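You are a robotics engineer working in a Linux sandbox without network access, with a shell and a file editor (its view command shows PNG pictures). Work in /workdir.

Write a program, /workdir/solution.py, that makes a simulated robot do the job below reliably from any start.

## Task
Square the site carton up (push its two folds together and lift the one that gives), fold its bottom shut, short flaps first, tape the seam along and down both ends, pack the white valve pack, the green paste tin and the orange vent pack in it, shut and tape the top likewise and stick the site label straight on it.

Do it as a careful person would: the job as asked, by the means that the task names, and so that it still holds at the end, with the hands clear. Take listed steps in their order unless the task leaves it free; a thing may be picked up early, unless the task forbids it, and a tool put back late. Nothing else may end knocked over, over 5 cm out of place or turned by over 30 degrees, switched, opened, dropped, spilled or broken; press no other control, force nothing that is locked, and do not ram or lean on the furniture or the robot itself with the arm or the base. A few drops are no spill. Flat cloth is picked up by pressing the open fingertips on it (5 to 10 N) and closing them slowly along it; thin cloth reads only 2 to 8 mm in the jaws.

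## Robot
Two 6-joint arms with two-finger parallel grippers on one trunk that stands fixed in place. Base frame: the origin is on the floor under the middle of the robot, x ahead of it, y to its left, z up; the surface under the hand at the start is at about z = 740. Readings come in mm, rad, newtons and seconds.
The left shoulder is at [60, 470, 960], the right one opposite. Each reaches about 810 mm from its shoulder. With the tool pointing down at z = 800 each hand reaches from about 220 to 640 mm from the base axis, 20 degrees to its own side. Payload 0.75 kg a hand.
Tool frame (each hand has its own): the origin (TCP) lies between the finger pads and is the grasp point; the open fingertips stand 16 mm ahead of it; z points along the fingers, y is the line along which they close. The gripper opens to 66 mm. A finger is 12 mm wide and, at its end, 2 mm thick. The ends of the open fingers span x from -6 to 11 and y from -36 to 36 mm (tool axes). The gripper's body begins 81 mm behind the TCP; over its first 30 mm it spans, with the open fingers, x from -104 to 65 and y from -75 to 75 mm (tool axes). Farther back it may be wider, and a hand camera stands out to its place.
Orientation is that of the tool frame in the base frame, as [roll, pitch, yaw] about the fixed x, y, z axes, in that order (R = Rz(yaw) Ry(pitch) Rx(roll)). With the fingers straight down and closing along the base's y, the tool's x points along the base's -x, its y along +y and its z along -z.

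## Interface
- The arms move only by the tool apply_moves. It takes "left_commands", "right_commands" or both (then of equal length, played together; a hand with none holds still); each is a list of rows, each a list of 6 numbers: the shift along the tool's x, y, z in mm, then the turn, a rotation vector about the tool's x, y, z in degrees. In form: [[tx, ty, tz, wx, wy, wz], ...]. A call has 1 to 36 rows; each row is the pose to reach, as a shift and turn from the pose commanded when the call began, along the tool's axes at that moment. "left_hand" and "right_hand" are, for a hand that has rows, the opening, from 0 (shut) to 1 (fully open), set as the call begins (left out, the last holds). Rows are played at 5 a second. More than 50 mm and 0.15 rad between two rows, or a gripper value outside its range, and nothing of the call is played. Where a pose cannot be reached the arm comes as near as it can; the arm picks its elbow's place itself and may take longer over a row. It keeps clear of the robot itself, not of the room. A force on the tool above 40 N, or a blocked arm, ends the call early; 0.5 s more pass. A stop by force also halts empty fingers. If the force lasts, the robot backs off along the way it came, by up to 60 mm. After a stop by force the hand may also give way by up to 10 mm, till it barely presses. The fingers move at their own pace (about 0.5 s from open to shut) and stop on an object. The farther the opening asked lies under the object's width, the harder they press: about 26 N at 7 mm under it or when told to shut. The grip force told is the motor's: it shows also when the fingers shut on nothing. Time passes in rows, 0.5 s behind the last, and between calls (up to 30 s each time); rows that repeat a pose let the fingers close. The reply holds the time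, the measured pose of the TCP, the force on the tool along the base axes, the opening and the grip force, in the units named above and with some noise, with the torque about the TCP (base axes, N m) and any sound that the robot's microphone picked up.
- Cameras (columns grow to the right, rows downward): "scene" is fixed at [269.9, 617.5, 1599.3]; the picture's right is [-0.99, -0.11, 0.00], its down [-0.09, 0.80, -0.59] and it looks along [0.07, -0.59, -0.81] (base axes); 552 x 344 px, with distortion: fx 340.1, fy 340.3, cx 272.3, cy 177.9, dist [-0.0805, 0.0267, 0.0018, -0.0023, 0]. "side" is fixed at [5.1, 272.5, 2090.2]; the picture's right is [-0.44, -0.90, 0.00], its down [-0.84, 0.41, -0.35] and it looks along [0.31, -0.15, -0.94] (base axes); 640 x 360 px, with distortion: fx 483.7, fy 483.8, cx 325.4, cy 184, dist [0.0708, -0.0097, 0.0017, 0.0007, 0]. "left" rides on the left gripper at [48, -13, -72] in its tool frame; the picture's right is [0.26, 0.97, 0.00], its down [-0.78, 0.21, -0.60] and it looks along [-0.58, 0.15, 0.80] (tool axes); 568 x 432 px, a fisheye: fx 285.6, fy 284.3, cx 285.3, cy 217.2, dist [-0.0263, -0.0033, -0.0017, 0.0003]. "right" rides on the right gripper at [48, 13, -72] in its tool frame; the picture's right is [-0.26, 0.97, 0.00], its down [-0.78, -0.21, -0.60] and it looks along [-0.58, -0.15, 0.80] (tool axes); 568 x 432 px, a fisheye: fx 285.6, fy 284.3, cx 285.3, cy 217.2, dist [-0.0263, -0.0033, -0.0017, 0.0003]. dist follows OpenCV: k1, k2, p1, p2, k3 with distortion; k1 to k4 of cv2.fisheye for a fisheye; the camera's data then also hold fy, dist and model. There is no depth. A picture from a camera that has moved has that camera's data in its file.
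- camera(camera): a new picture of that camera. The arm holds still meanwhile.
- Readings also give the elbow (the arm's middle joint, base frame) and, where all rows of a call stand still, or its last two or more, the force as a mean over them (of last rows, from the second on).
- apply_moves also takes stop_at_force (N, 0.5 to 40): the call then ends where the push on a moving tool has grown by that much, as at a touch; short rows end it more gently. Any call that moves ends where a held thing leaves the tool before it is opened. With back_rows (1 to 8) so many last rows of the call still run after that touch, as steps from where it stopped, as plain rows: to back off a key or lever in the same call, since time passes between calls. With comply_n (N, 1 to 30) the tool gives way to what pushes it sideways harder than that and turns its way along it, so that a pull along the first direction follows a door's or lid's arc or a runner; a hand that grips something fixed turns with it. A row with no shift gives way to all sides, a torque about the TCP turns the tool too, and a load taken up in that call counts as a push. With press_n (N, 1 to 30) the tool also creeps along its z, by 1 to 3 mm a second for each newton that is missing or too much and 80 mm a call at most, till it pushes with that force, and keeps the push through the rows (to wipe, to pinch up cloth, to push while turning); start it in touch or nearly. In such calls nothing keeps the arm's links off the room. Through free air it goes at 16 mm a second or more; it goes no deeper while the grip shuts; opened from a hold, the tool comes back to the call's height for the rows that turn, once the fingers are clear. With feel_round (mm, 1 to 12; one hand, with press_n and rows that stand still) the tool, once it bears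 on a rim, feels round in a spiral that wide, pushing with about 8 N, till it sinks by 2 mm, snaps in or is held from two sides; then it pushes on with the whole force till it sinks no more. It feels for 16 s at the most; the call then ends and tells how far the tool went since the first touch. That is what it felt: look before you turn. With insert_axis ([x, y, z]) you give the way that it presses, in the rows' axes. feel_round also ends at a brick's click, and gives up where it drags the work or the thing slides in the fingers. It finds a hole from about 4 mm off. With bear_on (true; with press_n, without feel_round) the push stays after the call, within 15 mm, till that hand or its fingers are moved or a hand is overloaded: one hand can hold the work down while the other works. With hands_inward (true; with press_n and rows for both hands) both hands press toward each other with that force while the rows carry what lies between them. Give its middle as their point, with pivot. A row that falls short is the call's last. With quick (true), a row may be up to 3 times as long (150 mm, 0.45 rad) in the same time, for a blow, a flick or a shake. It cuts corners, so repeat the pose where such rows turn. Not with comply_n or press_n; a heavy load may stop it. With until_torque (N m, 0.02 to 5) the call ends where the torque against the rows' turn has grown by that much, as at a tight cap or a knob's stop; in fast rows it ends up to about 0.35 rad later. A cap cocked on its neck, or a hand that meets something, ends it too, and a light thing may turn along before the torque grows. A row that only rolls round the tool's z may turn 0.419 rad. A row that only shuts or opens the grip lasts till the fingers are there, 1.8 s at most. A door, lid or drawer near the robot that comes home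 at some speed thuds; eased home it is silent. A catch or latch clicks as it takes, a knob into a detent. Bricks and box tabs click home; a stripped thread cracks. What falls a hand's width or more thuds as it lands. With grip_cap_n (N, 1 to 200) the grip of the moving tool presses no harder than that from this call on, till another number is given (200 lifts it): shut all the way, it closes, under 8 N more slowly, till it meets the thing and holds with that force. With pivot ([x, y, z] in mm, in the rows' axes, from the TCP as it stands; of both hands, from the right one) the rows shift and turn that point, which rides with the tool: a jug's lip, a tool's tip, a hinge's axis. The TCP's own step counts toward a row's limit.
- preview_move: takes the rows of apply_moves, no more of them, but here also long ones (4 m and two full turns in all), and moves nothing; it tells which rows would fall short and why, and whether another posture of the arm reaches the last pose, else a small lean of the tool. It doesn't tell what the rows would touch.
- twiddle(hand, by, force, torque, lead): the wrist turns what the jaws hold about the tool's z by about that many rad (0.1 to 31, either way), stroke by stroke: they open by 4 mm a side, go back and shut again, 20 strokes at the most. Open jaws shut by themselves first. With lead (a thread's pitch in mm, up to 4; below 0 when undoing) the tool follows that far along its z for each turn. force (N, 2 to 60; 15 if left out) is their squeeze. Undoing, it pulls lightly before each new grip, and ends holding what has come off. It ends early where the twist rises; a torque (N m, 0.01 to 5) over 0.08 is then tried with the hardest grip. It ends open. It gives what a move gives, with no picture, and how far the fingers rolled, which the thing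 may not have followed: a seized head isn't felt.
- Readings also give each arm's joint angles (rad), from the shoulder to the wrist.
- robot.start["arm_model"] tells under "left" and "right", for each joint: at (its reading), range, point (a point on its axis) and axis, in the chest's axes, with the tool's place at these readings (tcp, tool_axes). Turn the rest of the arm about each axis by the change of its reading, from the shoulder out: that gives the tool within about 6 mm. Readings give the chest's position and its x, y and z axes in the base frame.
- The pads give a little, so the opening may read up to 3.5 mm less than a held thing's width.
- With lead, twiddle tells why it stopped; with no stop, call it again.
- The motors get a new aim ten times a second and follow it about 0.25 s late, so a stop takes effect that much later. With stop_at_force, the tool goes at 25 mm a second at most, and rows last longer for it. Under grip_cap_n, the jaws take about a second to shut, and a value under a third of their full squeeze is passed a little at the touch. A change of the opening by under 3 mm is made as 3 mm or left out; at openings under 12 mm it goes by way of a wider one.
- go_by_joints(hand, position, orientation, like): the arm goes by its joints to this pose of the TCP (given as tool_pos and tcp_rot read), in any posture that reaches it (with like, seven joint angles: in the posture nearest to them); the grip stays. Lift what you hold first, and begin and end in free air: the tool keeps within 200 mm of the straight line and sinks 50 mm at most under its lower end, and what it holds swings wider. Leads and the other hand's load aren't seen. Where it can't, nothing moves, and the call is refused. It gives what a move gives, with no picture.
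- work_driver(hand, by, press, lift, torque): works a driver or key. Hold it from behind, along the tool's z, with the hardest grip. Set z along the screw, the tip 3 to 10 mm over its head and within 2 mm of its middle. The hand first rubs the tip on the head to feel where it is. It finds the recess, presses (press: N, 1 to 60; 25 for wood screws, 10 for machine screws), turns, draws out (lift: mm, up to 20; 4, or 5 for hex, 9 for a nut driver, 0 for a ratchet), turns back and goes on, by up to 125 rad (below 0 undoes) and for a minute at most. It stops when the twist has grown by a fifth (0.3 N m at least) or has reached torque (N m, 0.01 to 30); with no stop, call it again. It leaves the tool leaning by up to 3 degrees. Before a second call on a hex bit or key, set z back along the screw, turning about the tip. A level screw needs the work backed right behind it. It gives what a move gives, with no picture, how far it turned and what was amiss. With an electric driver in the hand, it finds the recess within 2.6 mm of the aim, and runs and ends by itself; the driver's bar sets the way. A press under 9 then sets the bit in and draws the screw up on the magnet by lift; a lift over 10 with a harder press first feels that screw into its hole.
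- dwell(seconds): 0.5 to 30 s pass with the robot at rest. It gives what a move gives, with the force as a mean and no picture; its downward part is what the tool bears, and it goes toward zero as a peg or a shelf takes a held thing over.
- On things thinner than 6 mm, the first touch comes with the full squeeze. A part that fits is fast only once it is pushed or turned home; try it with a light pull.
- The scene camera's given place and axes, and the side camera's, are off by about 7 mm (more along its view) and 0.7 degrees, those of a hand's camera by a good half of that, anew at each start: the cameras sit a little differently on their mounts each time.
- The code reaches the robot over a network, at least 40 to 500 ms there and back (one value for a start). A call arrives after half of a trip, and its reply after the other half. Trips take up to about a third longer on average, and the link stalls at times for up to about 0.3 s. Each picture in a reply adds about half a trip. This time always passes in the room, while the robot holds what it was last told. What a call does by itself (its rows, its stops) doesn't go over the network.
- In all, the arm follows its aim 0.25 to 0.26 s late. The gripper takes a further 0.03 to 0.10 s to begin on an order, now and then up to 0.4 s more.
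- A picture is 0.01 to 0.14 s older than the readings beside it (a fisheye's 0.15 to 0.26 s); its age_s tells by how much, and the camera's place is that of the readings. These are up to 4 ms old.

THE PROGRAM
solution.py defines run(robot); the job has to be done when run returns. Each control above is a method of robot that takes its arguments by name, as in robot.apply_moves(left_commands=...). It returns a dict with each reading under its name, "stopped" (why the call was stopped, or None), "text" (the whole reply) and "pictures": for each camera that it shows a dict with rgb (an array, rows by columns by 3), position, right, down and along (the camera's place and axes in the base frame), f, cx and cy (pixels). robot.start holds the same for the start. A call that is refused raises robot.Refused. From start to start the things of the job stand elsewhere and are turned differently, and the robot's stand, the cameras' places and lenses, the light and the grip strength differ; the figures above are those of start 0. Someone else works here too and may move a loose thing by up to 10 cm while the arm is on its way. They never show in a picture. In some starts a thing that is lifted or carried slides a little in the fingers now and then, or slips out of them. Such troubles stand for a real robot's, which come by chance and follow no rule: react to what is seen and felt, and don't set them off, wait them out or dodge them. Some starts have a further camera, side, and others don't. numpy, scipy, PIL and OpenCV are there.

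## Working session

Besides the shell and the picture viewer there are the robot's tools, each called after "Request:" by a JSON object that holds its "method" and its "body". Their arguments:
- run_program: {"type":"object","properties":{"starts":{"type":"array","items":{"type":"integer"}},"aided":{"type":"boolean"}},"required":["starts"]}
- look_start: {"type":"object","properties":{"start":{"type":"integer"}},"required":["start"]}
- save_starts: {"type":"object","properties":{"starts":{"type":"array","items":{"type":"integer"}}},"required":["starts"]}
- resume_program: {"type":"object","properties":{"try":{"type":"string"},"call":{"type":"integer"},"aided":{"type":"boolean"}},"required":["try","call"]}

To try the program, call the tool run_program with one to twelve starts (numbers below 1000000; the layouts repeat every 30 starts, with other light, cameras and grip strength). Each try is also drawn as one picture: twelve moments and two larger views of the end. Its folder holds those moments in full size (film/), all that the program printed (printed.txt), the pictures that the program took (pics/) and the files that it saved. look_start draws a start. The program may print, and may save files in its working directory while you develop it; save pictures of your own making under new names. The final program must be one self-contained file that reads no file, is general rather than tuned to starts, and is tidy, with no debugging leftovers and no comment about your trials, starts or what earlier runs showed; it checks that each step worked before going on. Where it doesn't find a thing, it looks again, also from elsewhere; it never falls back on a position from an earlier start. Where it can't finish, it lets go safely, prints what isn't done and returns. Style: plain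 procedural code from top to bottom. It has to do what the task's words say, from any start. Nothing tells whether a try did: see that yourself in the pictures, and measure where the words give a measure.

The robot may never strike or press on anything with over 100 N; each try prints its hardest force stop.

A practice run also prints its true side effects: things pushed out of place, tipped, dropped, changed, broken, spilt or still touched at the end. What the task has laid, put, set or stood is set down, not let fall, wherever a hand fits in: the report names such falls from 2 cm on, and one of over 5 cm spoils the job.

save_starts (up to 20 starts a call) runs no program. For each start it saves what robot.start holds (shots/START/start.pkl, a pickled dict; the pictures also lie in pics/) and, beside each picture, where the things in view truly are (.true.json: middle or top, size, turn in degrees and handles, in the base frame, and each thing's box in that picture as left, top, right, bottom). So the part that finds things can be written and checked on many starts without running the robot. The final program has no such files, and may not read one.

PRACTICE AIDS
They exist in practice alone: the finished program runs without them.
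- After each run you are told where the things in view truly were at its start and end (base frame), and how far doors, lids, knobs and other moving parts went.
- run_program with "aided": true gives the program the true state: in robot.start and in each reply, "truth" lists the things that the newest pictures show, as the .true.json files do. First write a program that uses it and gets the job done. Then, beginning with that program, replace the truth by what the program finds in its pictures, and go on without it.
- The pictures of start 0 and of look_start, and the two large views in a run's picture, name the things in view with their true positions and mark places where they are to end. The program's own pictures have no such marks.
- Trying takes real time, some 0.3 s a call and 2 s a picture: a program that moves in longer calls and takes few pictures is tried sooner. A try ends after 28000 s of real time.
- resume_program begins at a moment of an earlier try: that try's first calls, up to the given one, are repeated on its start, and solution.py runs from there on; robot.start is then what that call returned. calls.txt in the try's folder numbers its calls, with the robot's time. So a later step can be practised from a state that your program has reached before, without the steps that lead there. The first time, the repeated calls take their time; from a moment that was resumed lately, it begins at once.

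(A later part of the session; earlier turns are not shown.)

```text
truly, at the start (base frame, mm): site carton middle [480.0, -35.0, 742.0], turned -77.0 degrees; white valve pack middle [320.0, 238.0, 759.0], turned -82.0 degrees; site carton inside top [436.0, -46.0, 818.0], turned -77.0 degrees; green paste tin middle [463.0, 207.0, 758.0], turned -78.0 degrees; orange vent pack middle [469.0, 373.0, 756.0], turned -125.0 degrees; site label middle [567.0, 234.0, 815.0], turned -106.0 degrees; site carton left bottom flap middle [389.0, -21.0, 748.0], turned to 0.0 degrees (shut 90.0, open 0.0); site carton front bottom flap middle [393.0, -56.0, 742.0], turned to 0.0 degrees (shut 90.0, open 0.0); site carton back bottom flap middle [428.0, -202.0, 751.0], turned to 0.0 degrees (shut 90.0, open 0.0); site carton left wall middle [472.0, -1.0, 748.0], turned to 2.0 degrees (shut 90.0, open 0.0); site carton back wall middle [514.0, -181.0, 751.0], turned to 178.0 degrees (shut 90.0, open 0.0); label feeder middle [592.0, 227.0, 777.0], turned -106.0 degrees; site carton left top flap middle [554.0, 19.0, 748.0], turned to 0.0 degrees (shut 90.0, open 0.0); site carton front top flap middle [566.0, -15.0, 742.0], turned to 0.0 degrees (shut 90.0, open 0.0); site carton back top flap middle [601.0, -161.0, 751.0], turned to 0.0 degrees (shut 90.0, open 0.0)
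truly, at the end (base frame, mm): site carton middle [464.0, -104.0, 792.0], turned -43.0 degrees; white valve pack middle [375.0, -104.0, 766.0], turned 47.0 degrees; green paste tin middle [485.0, -179.0, 765.0], turned -91.0 degrees; orange vent pack middle [430.0, -139.0, 759.0], turned -133.0 degrees; site label middle [432.0, -133.0, 845.0], turned -133.0 degrees; blue tape gun middle [456.0, -473.0, 769.0], turned -10.0 degrees; site carton back top flap middle [385.0, -187.0, 843.0], turned to 90.2 degrees (shut 90.0, open 0.0); site carton right top flap middle [466.0, -209.0, 839.0], turned to 90.0 degrees (shut 90.0, open 0.0); site carton back wall middle [359.0, -216.0, 792.0], turned to 89.4 degrees (shut 90.0, open 0.0)
truly, parts that move: site carton left bottom flap turns from 90 (shut) to 0 (open) degrees: 0 at the start, 0 to 138.5 on the way, 89.7 at the end; site carton front bottom flap turns from 90 (shut) to 0 (open) degrees: 0 at the start, -4.2 to 90.3 on the way, 90 at the end; site carton back bottom flap turns from 90 (shut) to 0 (open) degrees: 0 at the start, 0 to 90.3 on the way, 90 at the end; site carton left wall turns from 90 (shut) to 0 (open) degrees: 2 at the start, 2 to 135 on the way, 90.6 at the end; site carton back wall turns from 90 (shut) to 0 (open) degrees: 178 at the start, 45 to 178 on the way, 89.4 at the end; site carton left top flap turns from 90 (shut) to 0 (open) degrees: 0 at the start, 0 to 128.2 on the way, 90 at the end; site carton front top flap turns from 90 (shut) to 0 (open) degrees: 0 at the start, -1.2 to 90.3 on the way, 90.3 at the end; site carton back top flap turns from 90 (shut) to 0 (open) degrees: 0 at the start, -1.5 to 90.3 on the way, 90.2 at the end
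Tape: 227 mm along the seam, and down the ends 50 mm and 50 mm
Mishap: stopped in row 7 (right hand): the held thing left the tool; the commanded pose is now the measured one
Tape: 227 mm along the seam, and down the ends 50 mm and 50 mm
Label: -0.3 degrees askew
The carton is packed, taped and labelled.

start 106: the program ran to its end; ended at 2109 s after 909 calls; force stops 0; side effects: none; picture: runs/098_start106/film.png
truly, at the start (base frame, mm): white valve pack middle [326.0, 12.0, 759.0], turned 38.0 degrees; site carton inside top [445.0, -165.0, 818.0], turned -130.0 degrees; green paste tin middle [440.0, 244.0, 758.0], turned -98.0 degrees; orange vent pack middle [324.0, 177.0, 756.0], turned -76.0 degrees; site label middle [481.0, 121.0, 815.0], turned -105.0 degrees; site carton back wall middle [383.0, -308.0, 751.0], turned to 178.0 degrees (shut 90.0, open 0.0); site carton left wall middle [502.0, -166.0, 748.0], turned to 2.0 degrees (shut 90.0, open 0.0); site carton front bottom flap middle [411.0, -136.0, 742.0], turned to 0.0 degrees (shut 90.0, open 0.0); site carton left bottom flap middle [436.0, -112.0, 748.0], turned to 0.0 degrees (shut 90.0, open 0.0); site carton back bottom flap middle [315.0, -251.0, 751.0], turned to 0.0 degrees (shut 90.0, open 0.0); site carton right wall middle [360.0, -335.0, 744.0], turned to 2.0 degrees (shut 90.0, open 0.0); site carton front top flap middle [547.0, -250.0, 742.0], turned to 0.0 degrees (shut 90.0, open 0.0); site carton left top flap middle [567.0, -221.0, 748.0], turned to 0.0 degrees (shut 90.0, open 0.0); site carton back top flap middle [451.0, -365.0, 751.0], turned to 0.0 degrees (shut 90.0, open 0.0); site carton right bottom flap middle [295.0, -281.0, 744.0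], turned to -0.0 degrees (shut 90.0, open 0.0); label feeder middle [506.0, 114.0, 777.0], turned -105.0 degrees
truly, at the end (base frame, mm): site carton middle [474.0, -100.0, 792.0], turned -41.0 degrees; white valve pack middle [382.0, -105.0, 766.0], turned 51.0 degrees; site carton inside top [423.0, -158.0, 748.0], turned -41.0 degrees; green paste tin middle [495.0, -176.0, 765.0], turned -51.0 degrees; orange vent pack middle [437.0, -138.0, 759.0], turned -130.0 degrees; site label middle [440.0, -131.0, 845.0], turned -132.0 degrees; blue tape gun middle [443.0, -548.0, 769.0], turned 3.0 degrees; site carton back top flap middle [395.0, -185.0, 843.0], turned to 90.2 degrees (shut 90.0, open 0.0); site carton right top flap middle [478.0, -205.0, 839.0], turned to 90.0 degrees (shut 90.0, open 0.0); site carton back wall middle [370.0, -214.0, 792.0], turned to 89.1 degrees (shut 90.0, open 0.0)
truly, parts that move: site carton back wall turns from 90 (shut) to 0 (open) degrees: 178 at the start, 45 to 178 on the way, 89.1 at the end; site carton left wall turns from 90 (shut) to 0 (open) degrees: 2 at the start, 2 to 135 on the way, 90.9 at the end; site carton front bottom flap turns from 90 (shut) to 0 (open) degrees: 0 at the start, -4.8 to 90.3 on the way, 90 at the end; site carton left bottom flap turns from 90 (shut) to 0 (open) degrees: 0 at the start, -1.6 to 136.2 on the way, 89.7 at the end; site carton back bottom flap turns from 90 (shut) to 0 (open) degrees: 0 at the start, -1.4 to 90.3 on the way, 90 at the end; site carton right wall turns from 90 (shut) to 0 (open) degrees: 2 at the start, 2 to 135 on the way, 90.9 at the end; site carton front top flap turns from 90 (shut) to 0 (open) degrees: 0 at the start, -0.8 to 90.3 on the way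, 90.3 at the end; site carton left top flap turns from 90 (shut) to 0 (open) degrees: 0 at the start, -0.6 to 128.6 on the way, 89.9 at the end
Tape: 227 mm along the seam, and down the ends 50 mm and 50 mm
Tape: 227 mm along the seam, and down the ends 50 mm and 50 mm
Label: 0.2 degrees askew
The carton is packed, taped and labelled.

start 107: the program ran to its end; ended at 2220 s after 926 calls; force stops 0; side effects: none; picture: runs/098_start107/film.png
truly, at the start (base frame, mm): white valve pack middle [378.0, 62.0, 759.0], turned 140.0 degrees; site carton inside top [420.0, -125.0, 818.0], turned -90.0 degrees; green paste tin middle [420.0, 254.0, 758.0], turned -157.0 degrees; orange vent pack middle [485.0, 51.0, 756.0], turned 91.0 degrees; site label middle [580.0, 100.0, 815.0], turned -90.0 degrees; site carton back bottom flap middle [376.0, -275.0, 751.0], turned to 0.0 degrees (shut 90.0, open 0.0); site carton front bottom flap middle [376.0, -125.0, 742.0], turned to 0.0 degrees (shut 90.0, open 0.0); site carton right bottom flap middle [380.0, -310.0, 744.0], turned to -0.0 degrees (shut 90.0, open 0.0); site carton back wall middle [465.0, -275.0, 751.0], turned to 178.0 degrees (shut 90.0, open 0.0); site carton left bottom flap middle [380.0, -90.0, 748.0], turned to 0.0 degrees (shut 90.0, open 0.0); site carton right wall middle [465.0, -310.0, 744.0], turned to 2.0 degrees (shut 90.0, open 0.0); site carton left wall middle [465.0, -90.0, 748.0], turned to 2.0 degrees (shut 90.0, open 0.0); site carton back top flap middle [554.0, -275.0, 751.0], turned to 0.0 degrees (shut 90.0, open 0.0); site carton front top flap middle [554.0, -125.0, 742.0], turned to 0.0 degrees (shut 90.0, open 0.0); site carton left top flap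 middle [550.0, -90.0, 748.0], turned to 0.0 degrees (shut 90.0, open 0.0); label feeder middle [606.0, 100.0, 777.0], turned -90.0 degrees
truly, at the end (base frame, mm): site carton middle [477.0, -97.0, 792.0], turned -42.0 degrees; white valve pack middle [385.0, -103.0, 766.0], turned 50.0 degrees; site carton inside top [426.0, -155.0, 748.0], turned -42.0 degrees; green paste tin middle [499.0, -172.0, 765.0], turned -164.0 degrees; orange vent pack middle [443.0, -135.0, 759.0], turned 49.0 degrees; site label middle [447.0, -128.0, 845.0], turned -132.0 degrees; blue tape gun middle [470.0, -534.0, 769.0], turned 10.0 degrees; site carton back top flap middle [399.0, -183.0, 843.0], turned to 90.2 degrees (shut 90.0, open 0.0); site carton right top flap middle [481.0, -203.0, 839.0], turned to 89.9 degrees (shut 90.0, open 0.0); site carton back wall middle [374.0, -211.0, 792.0], turned to 89.7 degrees (shut 90.0, open 0.0)
truly, parts that move: site carton back bottom flap turns from 90 (shut) to 0 (open) degrees: 0 at the start, 0 to 90.3 on the way, 90 at the end; site carton front bottom flap turns from 90 (shut) to 0 (open) degrees: 0 at the start, -6.5 to 90.3 on the way, 90 at the end; site carton right bottom flap turns from 90 (shut) to 0 (open) degrees: -0 at the start, -0 to 136.5 on the way, 89.7 at the end; site carton back wall turns from 90 (shut) to 0 (open) degrees: 178 at the start, 45.1 to 178 on the way, 89.7 at the end; site carton left bottom flap turns from 90 (shut) to 0 (open) degrees: 0 at the start, 0 to 138.8 on the way, 89.7 at the end; site carton right wall turns from 90 (shut) to 0 (open) degrees: 2 at the start, 2 to 134.9 on the way, 90.3 at the end; site carton left wall turns from 90 (shut) to 0 (open) degrees: 2 at the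 start, 2 to 134.9 on the way, 90.3 at the end; site carton back top flap turns from 90 (shut) to 0 (open) degrees: 0 at the start, -0.6 to 90.3 on the way, 90.2 at the end
Tape: 227 mm along the seam, and down the ends 50 mm and 50 mm
Mishap: the paste tin was not caught squarely
Tape: 227 mm along the seam, and down the ends 50 mm and 50 mm
Label: 0.5 degrees askew
The carton is packed, taped and labelled.

start 108: the program ran to its end; ended at 1796 s after 925 calls; force stops 0; side effects: none; picture: runs/098_start108/film.png
truly, at the start (base frame, mm): white valve pack middle [387.0, 284.0, 759.0], turned 30.0 degrees; site carton inside top [418.0, -71.0, 818.0], turned -84.0 degrees; green paste tin middle [644.0, 158.0, 758.0], turned 81.0 degrees; orange vent pack middle [287.0, 13.0, 756.0], turned 73.0 degrees; site label middle [484.0, 141.0, 815.0], turned -95.0 degrees; label feeder middle [510.0, 139.0, 777.0], turned -95.0 degrees; site carton left bottom flap middle [375.0, -40.0, 748.0], turned to 0.0 degrees (shut 90.0, open 0.0); site carton front bottom flap middle [374.0, -75.0, 742.0], turned to 0.0 degrees (shut 90.0, open 0.0); site carton back bottom flap middle [389.0, -224.0, 751.0], turned to 0.0 degrees (shut 90.0, open 0.0); site carton left wall middle [459.0, -31.0, 748.0], turned to 2.0 degrees (shut 90.0, open 0.0); site carton right bottom flap middle [396.0, -259.0, 744.0], turned to -0.0 degrees (shut 90.0, open 0.0); site carton back wall middle [477.0, -216.0, 751.0], turned to 178.0 degrees (shut 90.0, open 0.0); site carton right wall middle [481.0, -251.0, 744.0], turned to 2.0 degrees (shut 90.0, open 0.0); site carton left top flap middle [544.0, -23.0, 748.0], turned to 0.0 degrees (shut 90.0, open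 0.0); site carton front top flap middle [551.0, -58.0, 742.0], turned to 0.0 degrees (shut 90.0, open 0.0); site carton back top flap middle [566.0, -207.0, 751.0], turned to 0.0 degrees (shut 90.0, open 0.0)
truly, at the end (base frame, mm): site carton middle [472.0, -100.0, 792.0], turned -45.0 degrees; white valve pack middle [382.0, -99.0, 766.0], turned -133.0 degrees; site carton inside top [418.0, -155.0, 748.0], turned -45.0 degrees; green paste tin middle [488.0, -175.0, 765.0], turned 131.0 degrees; orange vent pack middle [436.0, -134.0, 759.0], turned 46.0 degrees; site label middle [439.0, -128.0, 845.0], turned -135.0 degrees; blue tape gun middle [439.0, -436.0, 769.0], turned 16.0 degrees; site carton right top flap middle [471.0, -205.0, 839.0], turned to 90.0 degrees (shut 90.0, open 0.0); site carton back top flap middle [390.0, -181.0, 843.0], turned to 90.1 degrees (shut 90.0, open 0.0); site carton back wall middle [363.0, -208.0, 792.0], turned to 89.2 degrees (shut 90.0, open 0.0); site carton right wall middle [497.0, -233.0, 792.0], turned to 90.8 degrees (shut 90.0, open 0.0)
truly, parts that move: site carton left bottom flap turns from 90 (shut) to 0 (open) degrees: 0 at the start, -0.7 to 139 on the way, 89.7 at the end; site carton front bottom flap turns from 90 (shut) to 0 (open) degrees: 0 at the start, -6.8 to 90.3 on the way, 90 at the end; site carton back bottom flap turns from 90 (shut) to 0 (open) degrees: 0 at the start, -0.9 to 90.3 on the way, 90 at the end; site carton left wall turns from 90 (shut) to 0 (open) degrees: 2 at the start, 2 to 135 on the way, 90.8 at the end; site carton right bottom flap turns from 90 (shut) to 0 (open) degrees: -0 at the start, -0 to 137 on the way, 89.7 at the end; site carton back wall turns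 from 90 (shut) to 0 (open) degrees: 178 at the start, 45 to 178 on the way, 89.2 at the end; site carton right wall turns from 90 (shut) to 0 (open) degrees: 2 at the start, 2 to 135 on the way, 90.8 at the end; site carton left top flap turns from 90 (shut) to 0 (open) degrees: 0 at the start, 0 to 129.7 on the way, 90 at the end
Mishap: the vent pack is no longer where it was
Tape: 227 mm along the seam, and down the ends 50 mm and 50 mm
Tape: 227 mm along the seam, and down the ends 50 mm and 50 mm
Label: -0.3 degrees askew
Mishap: stopped in row 10 (right hand): the held thing left the tool; the commanded pose is now the measured one
The carton is packed, taped and labelled.

start 109: the program ran to its end; ended at 1862 s after 893 calls; force stops 0; side effects: none; picture: runs/098_start109/film.png
truly, at the start (base frame, mm): site carton middle [407.0, -155.0, 742.0], turned -68.0 degrees; white valve pack middle [381.0, 52.0, 759.0], turned 103.0 degrees; site carton inside top [365.0, -172.0, 818.0], turned -68.0 degrees; green paste tin middle [402.0, 211.0, 758.0], turned 176.0 degrees; orange vent pack middle [307.0, 237.0, 756.0], turned 20.0 degrees; site label middle [528.0, 108.0, 815.0], turned -107.0 degrees; site carton left bottom flap middle [315.0, -154.0, 748.0], turned to 0.0 degrees (shut 90.0, open 0.0); site carton front bottom flap middle [324.0, -188.0, 742.0], turned to 0.0 degrees (shut 90.0, open 0.0); site carton left wall middle [394.0, -123.0, 748.0], turned to 2.0 degrees (shut 90.0, open 0.0); site carton back bottom flap middle [380.0, -327.0, 751.0], turned to 0.0 degrees (shut 90.0, open 0.0); site carton back wall middle [462.0, -295.0, 751.0], turned to 178.0 degrees (shut 90.0, open 0.0); site carton left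 top flap middle [473.0, -91.0, 748.0], turned to 0.0 degrees (shut 90.0, open 0.0); site carton front top flap middle [489.0, -123.0, 742.0], turned to 0.0 degrees (shut 90.0, open 0.0); site carton right bottom flap middle [396.0, -359.0, 744.0], turned to -0.0 degrees (shut 90.0, open 0.0); site carton right wall middle [475.0, -327.0, 744.0], turned to 2.0 degrees (shut 90.0, open 0.0); site carton back top flap middle [545.0, -262.0, 751.0], turned to 0.0 degrees (shut 90.0, open 0.0)
truly, at the end (base frame, mm): site carton middle [470.0, -92.0, 792.0], turned -40.0 degrees; white valve pack middle [383.0, -103.0, 766.0], turned 49.0 degrees; site carton inside top [420.0, -151.0, 748.0], turned -40.0 degrees; green paste tin middle [505.0, -177.0, 765.0], turned 174.0 degrees; orange vent pack middle [440.0, -133.0, 759.0], turned 50.0 degrees; site label middle [443.0, -125.0, 845.0], turned -130.0 degrees; blue tape gun middle [516.0, -502.0, 769.0], turned 4.0 degrees; site carton back top flap middle [396.0, -181.0, 843.0], turned to 90.1 degrees (shut 90.0, open 0.0); site carton right top flap middle [477.0, -198.0, 839.0], turned to 90.0 degrees (shut 90.0, open 0.0); site carton back wall middle [371.0, -210.0, 792.0], turned to 90.2 degrees (shut 90.0, open 0.0)
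truly, parts that move: site carton left bottom flap turns from 90 (shut) to 0 (open) degrees: 0 at the start, 0 to 136.4 on the way, 89.7 at the end; site carton front bottom flap turns from 90 (shut) to 0 (open) degrees: 0 at the start, -5.9 to 90.3 on the way, 90 at the end; site carton left wall turns from 90 (shut) to 0 (open) degrees: 2 at the start, 2 to 135 on the way, 89.8 at the end; site carton back bottom flap turns from 90 (shut) to 0 (open) degrees: 0 at the start, 0 to 90.3 on the way, 90 at the end; site carton back wall turns from 90 (shut) to 0 (open) degrees: 178 at the start, 45 to 178 on the way, 90.2 at the end; site carton left top flap turns from 90 (shut) to 0 (open) degrees: 0 at the start, 0 to 125.2 on the way, 90 at the end; site carton front top flap turns from 90 (shut) to 0 (open) degrees: 0 at the start, -1 to 90.3 on the way, 90.3 at the end; site carton right bottom flap turns from 90 (shut) to 0 (open) degrees: -0 at the start, -0 to 131.4 on the way, 89.7 at the end
Tape: 227 mm along the seam, and down the ends 50 mm and 50 mm
Mishap: stopped in row 8 (right hand): the held thing left the tool; the commanded pose is now the measured one
Tape: 227 mm along the seam, and down the ends 50 mm and 50 mm
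Label: -0.0 degrees askew
The carton is packed, taped and labelled.

start 110: the program ran to its end; ended at 2184 s after 897 calls; force stops 0; side effects: none; picture: runs/098_start110/film.png
truly, at the start (base frame, mm): white valve pack middle [382.0, -42.0, 759.0], turned 40.0 degrees; site carton inside top [439.0, -252.0, 818.0], turned -97.0 degrees; green paste tin middle [369.0, 67.0, 758.0], turned -107.0 degrees; orange vent pack middle [554.0, 189.0, 756.0], turned 105.0 degrees; site label middle [522.0, 50.0, 815.0], turned -97.0 degrees; site carton back bottom flap middle [378.0, -395.0, 751.0], turned to 0.0 degrees (shut 90.0, open 0.0); site carton back wall middle [466.0, -406.0, 751.0], turned to 178.0 degrees (shut 90.0, open 0.0); site carton front bottom flap middle [396.0, -246.0, 742.0], turned to 0.0 degrees (shut 90.0, open 0.0); site carton left bottom flap middle [404.0, -212.0, 748.0], turned to 0.0 degrees (shut 90.0, open 0.0); site carton back top flap middle [554.0, -416.0, 751.0], turned to 0.0 degrees (shut 90.0, open 0.0); site carton left wall middle [488.0, -222.0, 748.0], turned to 2.0 degrees (shut 90.0, open 0.0); site carton front top flap middle [572.0, -267.0, 742.0], turned to 0.0 degrees (shut 90.0, open 0.0); site carton left top flap middle [572.0, -232.0, 748.0], turned to 0.0 degrees (shut 90.0, open 0.0); blue tape gun middle [490.0, -645.0, 769.0], turned 1.0 degrees; carton leaflet middle [762.0, -281.0, 873.0], turned -95.0 degrees
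truly, at the end (base frame, mm): site carton middle [475.0, -100.0, 792.0], turned -43.0 degrees; white valve pack middle [406.0, -112.0, 766.0], turned 44.0 degrees; site carton inside top [423.0, -157.0, 748.0], turned -43.0 degrees; green paste tin middle [498.0, -179.0, 765.0], turned -158.0 degrees; orange vent pack middle [457.0, -148.0, 766.0], turned 47.0 degrees; site label middle [443.0, -132.0, 845.0], turned -133.0 degrees; blue tape gun middle [492.0, -646.0, 769.0], turned 1.0 degrees; site carton back top flap middle [396.0, -184.0, 843.0], turned to 90.2 degrees (shut 90.0, open 0.0); site carton right top flap middle [477.0, -206.0, 839.0], turned to 90.0 degrees (shut 90.0, open 0.0); site carton back wall middle [370.0, -212.0, 792.0], turned to 89.3 degrees (shut 90.0, open 0.0)
truly, parts that move: site carton back bottom flap turns from 90 (shut) to 0 (open) degrees: 0 at the start, -0.2 to 90.3 on the way, 90 at the end; site carton back wall turns from 90 (shut) to 0 (open) degrees: 178 at the start, 45.5 to 178 on the way, 89.3 at the end; site carton front bottom flap turns from 90 (shut) to 0 (open) degrees: 0 at the start, -6.5 to 90.3 on the way, 90 at the end; site carton left bottom flap turns from 90 (shut) to 0 (open) degrees: 0 at the start, 0 to 137.6 on the way, 89.7 at the end; site carton back top flap turns from 90 (shut) to 0 (open) degrees: 0 at the start, -1.4 to 90.3 on the way, 90.2 at the end; site carton left wall turns from 90 (shut) to 0 (open) degrees: 2 at the start, 2 to 134.5 on the way, 90.7 at the end; site carton front top flap turns from 90 (shut) to 0 (open) degrees: 0 at the start, -0.1 to 90.3 on the way, 90.3 at the end; site carton left top flap turns from 90 (shut) to 0 (open) degrees: 0 at the start, 0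 to 127.6 on the way, 90 at the end
Tape: 227 mm along the seam, and down the ends 50 mm and 50 mm
Tape: 227 mm along the seam, and down the ends 50 mm and 50 mm
Label: 0.2 degrees askew
The carton is packed, taped and labelled.

start 111: the program ran to its end; ended at 1822 s after 881 calls; force stops 0; side effects: none; picture: runs/098_start111/film.png
truly, at the start (base frame, mm): white valve pack middle [362.0, 57.0, 759.0], turned -162.0 degrees; site carton inside top [525.0, -214.0, 818.0], turned -90.0 degrees; green paste tin middle [528.0, 188.0, 758.0], turned 128.0 degrees; orange vent pack middle [380.0, -46.0, 756.0], turned -35.0 degrees; site label middle [482.0, 15.0, 815.0], turned -89.0 degrees; site carton left bottom flap middle [485.0, -179.0, 748.0], turned to 0.0 degrees (shut 90.0, open 0.0); site carton front bottom flap middle [481.0, -214.0, 742.0], turned to 0.0 degrees (shut 90.0, open 0.0); site carton back bottom flap middle [482.0, -364.0, 751.0], turned to 0.0 degrees (shut 90.0, open 0.0); site carton left wall middle [570.0, -179.0, 748.0], turned to 2.0 degrees (shut 90.0, open 0.0); site carton right bottom flap middle [486.0, -399.0, 744.0], turned to -0.0 degrees (shut 90.0, open 0.0); label feeder middle [508.0, 16.0, 777.0], turned -89.0 degrees; site carton back wall middle [571.0, -364.0, 751.0], turned to 178.0 degrees (shut 90.0, open 0.0); site carton right wall middle [571.0, -399.0, 744.0], turned to 2.0 degrees (shut 90.0, open 0.0); site carton left top flap middle [655.0, -178.0, 748.0], turned to 0.0 degrees (shut 90.0, open 0.0); site carton front top flap middle [659.0, -213.0, 742.0], turned to 0.0 degrees (shut 90.0, open 0.0); site carton back top flap middle [660.0, -363.0, 751.0], turned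 to 0.0 degrees (shut 90.0, open 0.0)
truly, at the end (base frame, mm): site carton middle [476.0, -117.0, 792.0], turned -35.0 degrees; white valve pack middle [388.0, -131.0, 766.0], turned -118.0 degrees; site carton inside top [432.0, -180.0, 748.0], turned -35.0 degrees; green paste tin middle [506.0, -194.0, 765.0], turned 63.0 degrees; orange vent pack middle [447.0, -157.0, 759.0], turned -125.0 degrees; site label middle [448.0, -150.0, 845.0], turned -124.0 degrees; blue tape gun middle [541.0, -640.0, 769.0], turned 22.0 degrees; site carton back top flap middle [408.0, -210.0, 843.0], turned to 90.1 degrees (shut 90.0, open 0.0); site carton back wall middle [386.0, -242.0, 792.0], turned to 89.2 degrees (shut 90.0, open 0.0); site carton right top flap middle [492.0, -221.0, 839.0], turned to 90.0 degrees (shut 90.0, open 0.0)
truly, parts that move: site carton left bottom flap turns from 90 (shut) to 0 (open) degrees: 0 at the start, 0 to 140 on the way, 89.7 at the end; site carton front bottom flap turns from 90 (shut) to 0 (open) degrees: 0 at the start, -3.7 to 90.3 on the way, 90 at the end; site carton back bottom flap turns from 90 (shut) to 0 (open) degrees: 0 at the start, -0.9 to 90.3 on the way, 90 at the end; site carton left wall turns from 90 (shut) to 0 (open) degrees: 2 at the start, 2 to 135 on the way, 90.8 at the end; site carton right bottom flap turns from 90 (shut) to 0 (open) degrees: -0 at the start, -0 to 132.3 on the way, 89.7 at the end; site carton back wall turns from 90 (shut) to 0 (open) degrees: 178 at the start, 45 to 178 on the way, 89.2 at the end; site carton right wall turns from 90 (shut) to 0 (open) degrees: 2 at the start, 2 to 135 on the way, 90.8 at the end; site carton left top flap turns from 90 (shut) to 0 (open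) degrees: 0 at the start, 0 to 126.8 on the way, 89.9 at the end
Tape: 227 mm along the seam, and down the ends 50 mm and 50 mm
Tape: 227 mm along the seam, and down the ends 50 mm and 50 mm
Label: 0.1 degrees askew
The carton is packed, taped and labelled.

start 112: the program ran to its end; ended at 2022 s after 909 calls; force stops 0; side effects: none; picture: runs/098_start112/film.png
truly, at the start (base frame, mm): site carton middle [465.0, -11.0, 742.0], turned -86.0 degrees; white valve pack middle [388.0, 268.0, 759.0], turned -6.0 degrees; site carton inside top [421.0, -14.0, 818.0], turned -86.0 degrees; green paste tin middle [329.0, 186.0, 758.0], turned 117.0 degrees; orange vent pack middle [463.0, 163.0, 756.0], turned 26.0 degrees; site label middle [613.0, 232.0, 815.0], turned -64.0 degrees; site carton front bottom flap middle [377.0, -17.0, 742.0], turned to 0.0 degrees (shut 90.0, open 0.0); site carton back bottom flap middle [387.0, -166.0, 751.0], turned to 0.0 degrees (shut 90.0, open 0.0); site carton left bottom flap middle [378.0, 18.0, 748.0], turned to 0.0 degrees (shut 90.0, open 0.0); site carton back wall middle [475.0, -161.0, 751.0], turned to 178.0 degrees (shut 90.0, open 0.0); site carton left wall middle [463.0, 24.0, 748.0], turned to 2.0 degrees (shut 90.0, open 0.0); site carton front top flap middle [554.0, -5.0, 742.0], turned to 0.0 degrees (shut 90.0, open 0.0); site carton left top flap middle [548.0, 30.0, 748.0], turned to 0.0 degrees (shut 90.0, open 0.0); site carton back top flap middle [564.0, -155.0, 751.0], turned to 0.0 degrees (shut 90.0, open 0.0); label feeder middle [637.0, 244.0, 777.0], turned -64.0 degrees; blue tape gun middle [505.0, -387.0, 769.0], turned 27.0 degrees
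truly, at the end (base frame, mm): site carton middle [478.0, -100.0, 792.0], turned -44.0 degrees; white valve pack middle [387.0, -104.0, 766.0], turned 47.0 degrees; green paste tin middle [491.0, -180.0, 765.0], turned 124.0 degrees; orange vent pack middle [444.0, -136.0, 759.0], turned 47.0 degrees; site label middle [447.0, -132.0, 845.0], turned -133.0 degrees; blue tape gun middle [506.0, -387.0, 769.0], turned 26.0 degrees; site carton back top flap middle [398.0, -183.0, 843.0], turned to 90.2 degrees (shut 90.0, open 0.0); site carton right top flap middle [478.0, -206.0, 839.0], turned to 90.0 degrees (shut 90.0, open 0.0); site carton back wall middle [371.0, -211.0, 792.0], turned to 89.8 degrees (shut 90.0, open 0.0)
truly, parts that move: site carton front bottom flap turns from 90 (shut) to 0 (open) degrees: 0 at the start, -7.1 to 90.3 on the way, 90 at the end; site carton back bottom flap turns from 90 (shut) to 0 (open) degrees: 0 at the start, -0.4 to 90.3 on the way, 90 at the end; site carton left bottom flap turns from 90 (shut) to 0 (open) degrees: 0 at the start, 0 to 138.6 on the way, 89.7 at the end; site carton back wall turns from 90 (shut) to 0 (open) degrees: 178 at the start, 45 to 178 on the way, 89.8 at the end; site carton left wall turns from 90 (shut) to 0 (open) degrees: 2 at the start, 2 to 135 on the way, 90.2 at the end; site carton front top flap turns from 90 (shut) to 0 (open) degrees: 0 at the start, -1.5 to 90.3 on the way, 90.3 at the end; site carton left top flap turns from 90 (shut) to 0 (open) degrees: 0 at the start, 0 to 127.4 on the way, 90 at the end; site carton back top flap turns from 90 (shut) to 0 (open) degrees: 0 at the start, -0.8 to 90.3 on the way, 90.2 at the end
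Tape: 227 mm along the seam, and down the ends 50 mm and 50 mm
Mishap: something is in the right hand's way
Tape: 227 mm along the seam, and down the ends 50 mm and 50 mm
Label: 0.3 degrees askew
The carton is packed, taped and labelled.

start 113: the program ran to its end; ended at 1952 s after 874 calls; force stops 0; side effects: none; picture: runs/098_start113/film.png
truly, at the start (base frame, mm): site carton middle [456.0, -153.0, 742.0], turned -92.0 degrees; white valve pack middle [561.0, 268.0, 759.0], turned 19.0 degrees; site carton inside top [412.0, -151.0, 818.0], turned -92.0 degrees; green paste tin middle [420.0, 130.0, 758.0], turned -18.0 degrees; orange vent pack middle [533.0, 134.0, 756.0], turned 98.0 degrees; site label middle [634.0, 102.0, 815.0], turned -100.0 degrees; site carton left bottom flap middle [373.0, -115.0, 748.0], turned to 0.0 degrees (shut 90.0, open 0.0); site carton front bottom flap middle [368.0, -150.0, 742.0], turned to 0.0 degrees (shut 90.0, open 0.0); site carton left wall middle [458.0, -118.0, 748.0], turned to 2.0 degrees (shut 90.0, open 0.0); site carton back bottom flap middle [363.0, -300.0, 751.0], turned to 0.0 degrees (shut 90.0, open 0.0); site carton back wall middle [452.0, -303.0, 751.0], turned to 178.0 degrees (shut 90.0, open 0.0); site carton left top flap middle [542.0, -120.0, 748.0], turned to 0.0 degrees (shut 90.0, open 0.0); site carton front top flap middle [545.0, -156.0, 742.0], turned to 0.0 degrees (shut 90.0, open 0.0); site carton back top flap middle [540.0, -305.0, 751.0], turned to 0.0 degrees (shut 90.0, open 0.0); label feeder middle [660.0, 97.0, 777.0], turned -100.0 degrees
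truly, at the end (base frame, mm): site carton middle [521.0, -84.0, 792.0], turned -34.0 degrees; white valve pack middle [429.0, -101.0, 766.0], turned 58.0 degrees; site carton inside top [478.0, -148.0, 748.0], turned -34.0 degrees; green paste tin middle [548.0, -154.0, 765.0], turned -21.0 degrees; orange vent pack middle [490.0, -126.0, 759.0], turned -124.0 degrees; site label middle [493.0, -120.0, 845.0], turned -124.0 degrees; blue tape gun middle [553.0, -533.0, 769.0], turned -18.0 degrees; site carton back top flap middle [453.0, -178.0, 843.0], turned to 90.2 degrees (shut 90.0, open 0.0); site carton back wall middle [431.0, -209.0, 792.0], turned to 88.4 degrees (shut 90.0, open 0.0)
truly, parts that move: site carton left bottom flap turns from 90 (shut) to 0 (open) degrees: 0 at the start, 0 to 136.3 on the way, 89.7 at the end; site carton front bottom flap turns from 90 (shut) to 0 (open) degrees: 0 at the start, -5.3 to 90.3 on the way, 90 at the end; site carton left wall turns from 90 (shut) to 0 (open) degrees: 2 at the start, 2 to 135 on the way, 91.6 at the end; site carton back bottom flap turns from 90 (shut) to 0 (open) degrees: 0 at the start, -1.8 to 90.3 on the way, 90 at the end; site carton back wall turns from 90 (shut) to 0 (open) degrees: 178 at the start, 45 to 178 on the way, 88.4 at the end; site carton left top flap turns from 90 (shut) to 0 (open) degrees: 0 at the start, -0.1 to 127.4 on the way, 90 at the end; site carton front top flap turns from 90 (shut) to 0 (open) degrees: 0 at the start, -0.5 to 90.3 on the way, 90.3 at the end; site carton back top flap turns from 90 (shut) to 0 (open) degrees: 0 at the start, -1.5 to 90.3 on the way, 90.2 at the end
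Mishap: the vent pack is no longer where it was
Tape: 227 mm along the seam, and down the ends 50 mm and 50 mm
Tape: 227 mm along the seam, and down the ends 50 mm and 50 mm
Label: 0.6 degrees askew
The carton is packed, taped and labelled.
```

```bash
cd /workdir; cmp solution.py old/solution_097.py && echo "same file"; python3 - <<'EOF'
from PIL import Image
ims=[Image.open(f'/workdir/runs/098_start{s}/film.png').crop((0,600,640,1000)).resize((400,250)) for s in range(102,114)]
W=Image.new('RGB',(1600,750))
for i,m in enumerate(ims): W.paste(m,(i%4*400,i//4*250))
W.save('/workdir/view/ends098.png')
EOF
```

```text
same file
```

View /workdir/view/ends098.png

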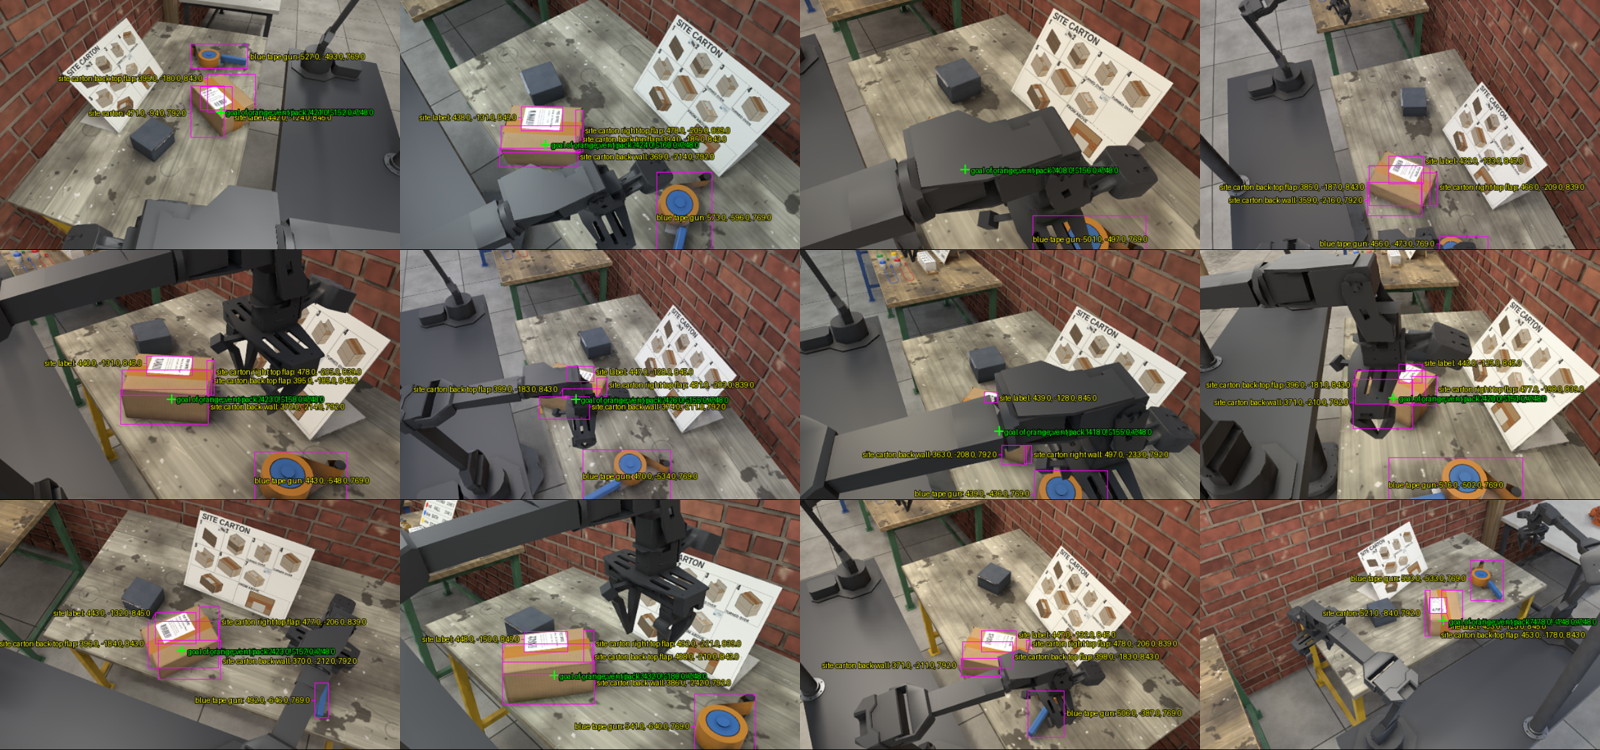

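```bash
cd /workdir && cat > tools/lastviews.py <<'EOF'
import sys,glob
from PIL import Image
dirs=sys.argv[1:]
W=Image.new('RGB',(4*380,289*len(dirs)))
for i,d in enumerate(dirs):
    fs=sorted(glob.glob(f'/workdir/runs/{d}/pics/*.png'),key=lambda f:int(f.split('/')[-1].split('_')[0]))
    k=max(j for j,f in enumerate(fs) if 'left' in f)
    pick=[fs[k],fs[min(k+1,len(fs)-1)],fs[k-6],fs[k-5]]
    print(d,[p.split('/')[-1] for p in pick])
    for j,f in enumerate(pick): W.paste(Image.open(f).resize((380,289)),(j*380,i*289))
W.save('/workdir/view/last.png')
EOF
python3 tools/lastviews.py 098_start104 098_start107 098_start108
```

```text
098_start104 ['919_left.png', '923_right.png', '838_left.png', '842_right.png']
098_start107 ['966_left.png', '970_right.png', '883_left.png', '887_right.png']
098_start108 ['904_left.png', '908_right.png', '822_left.png', '825_right.png']
```

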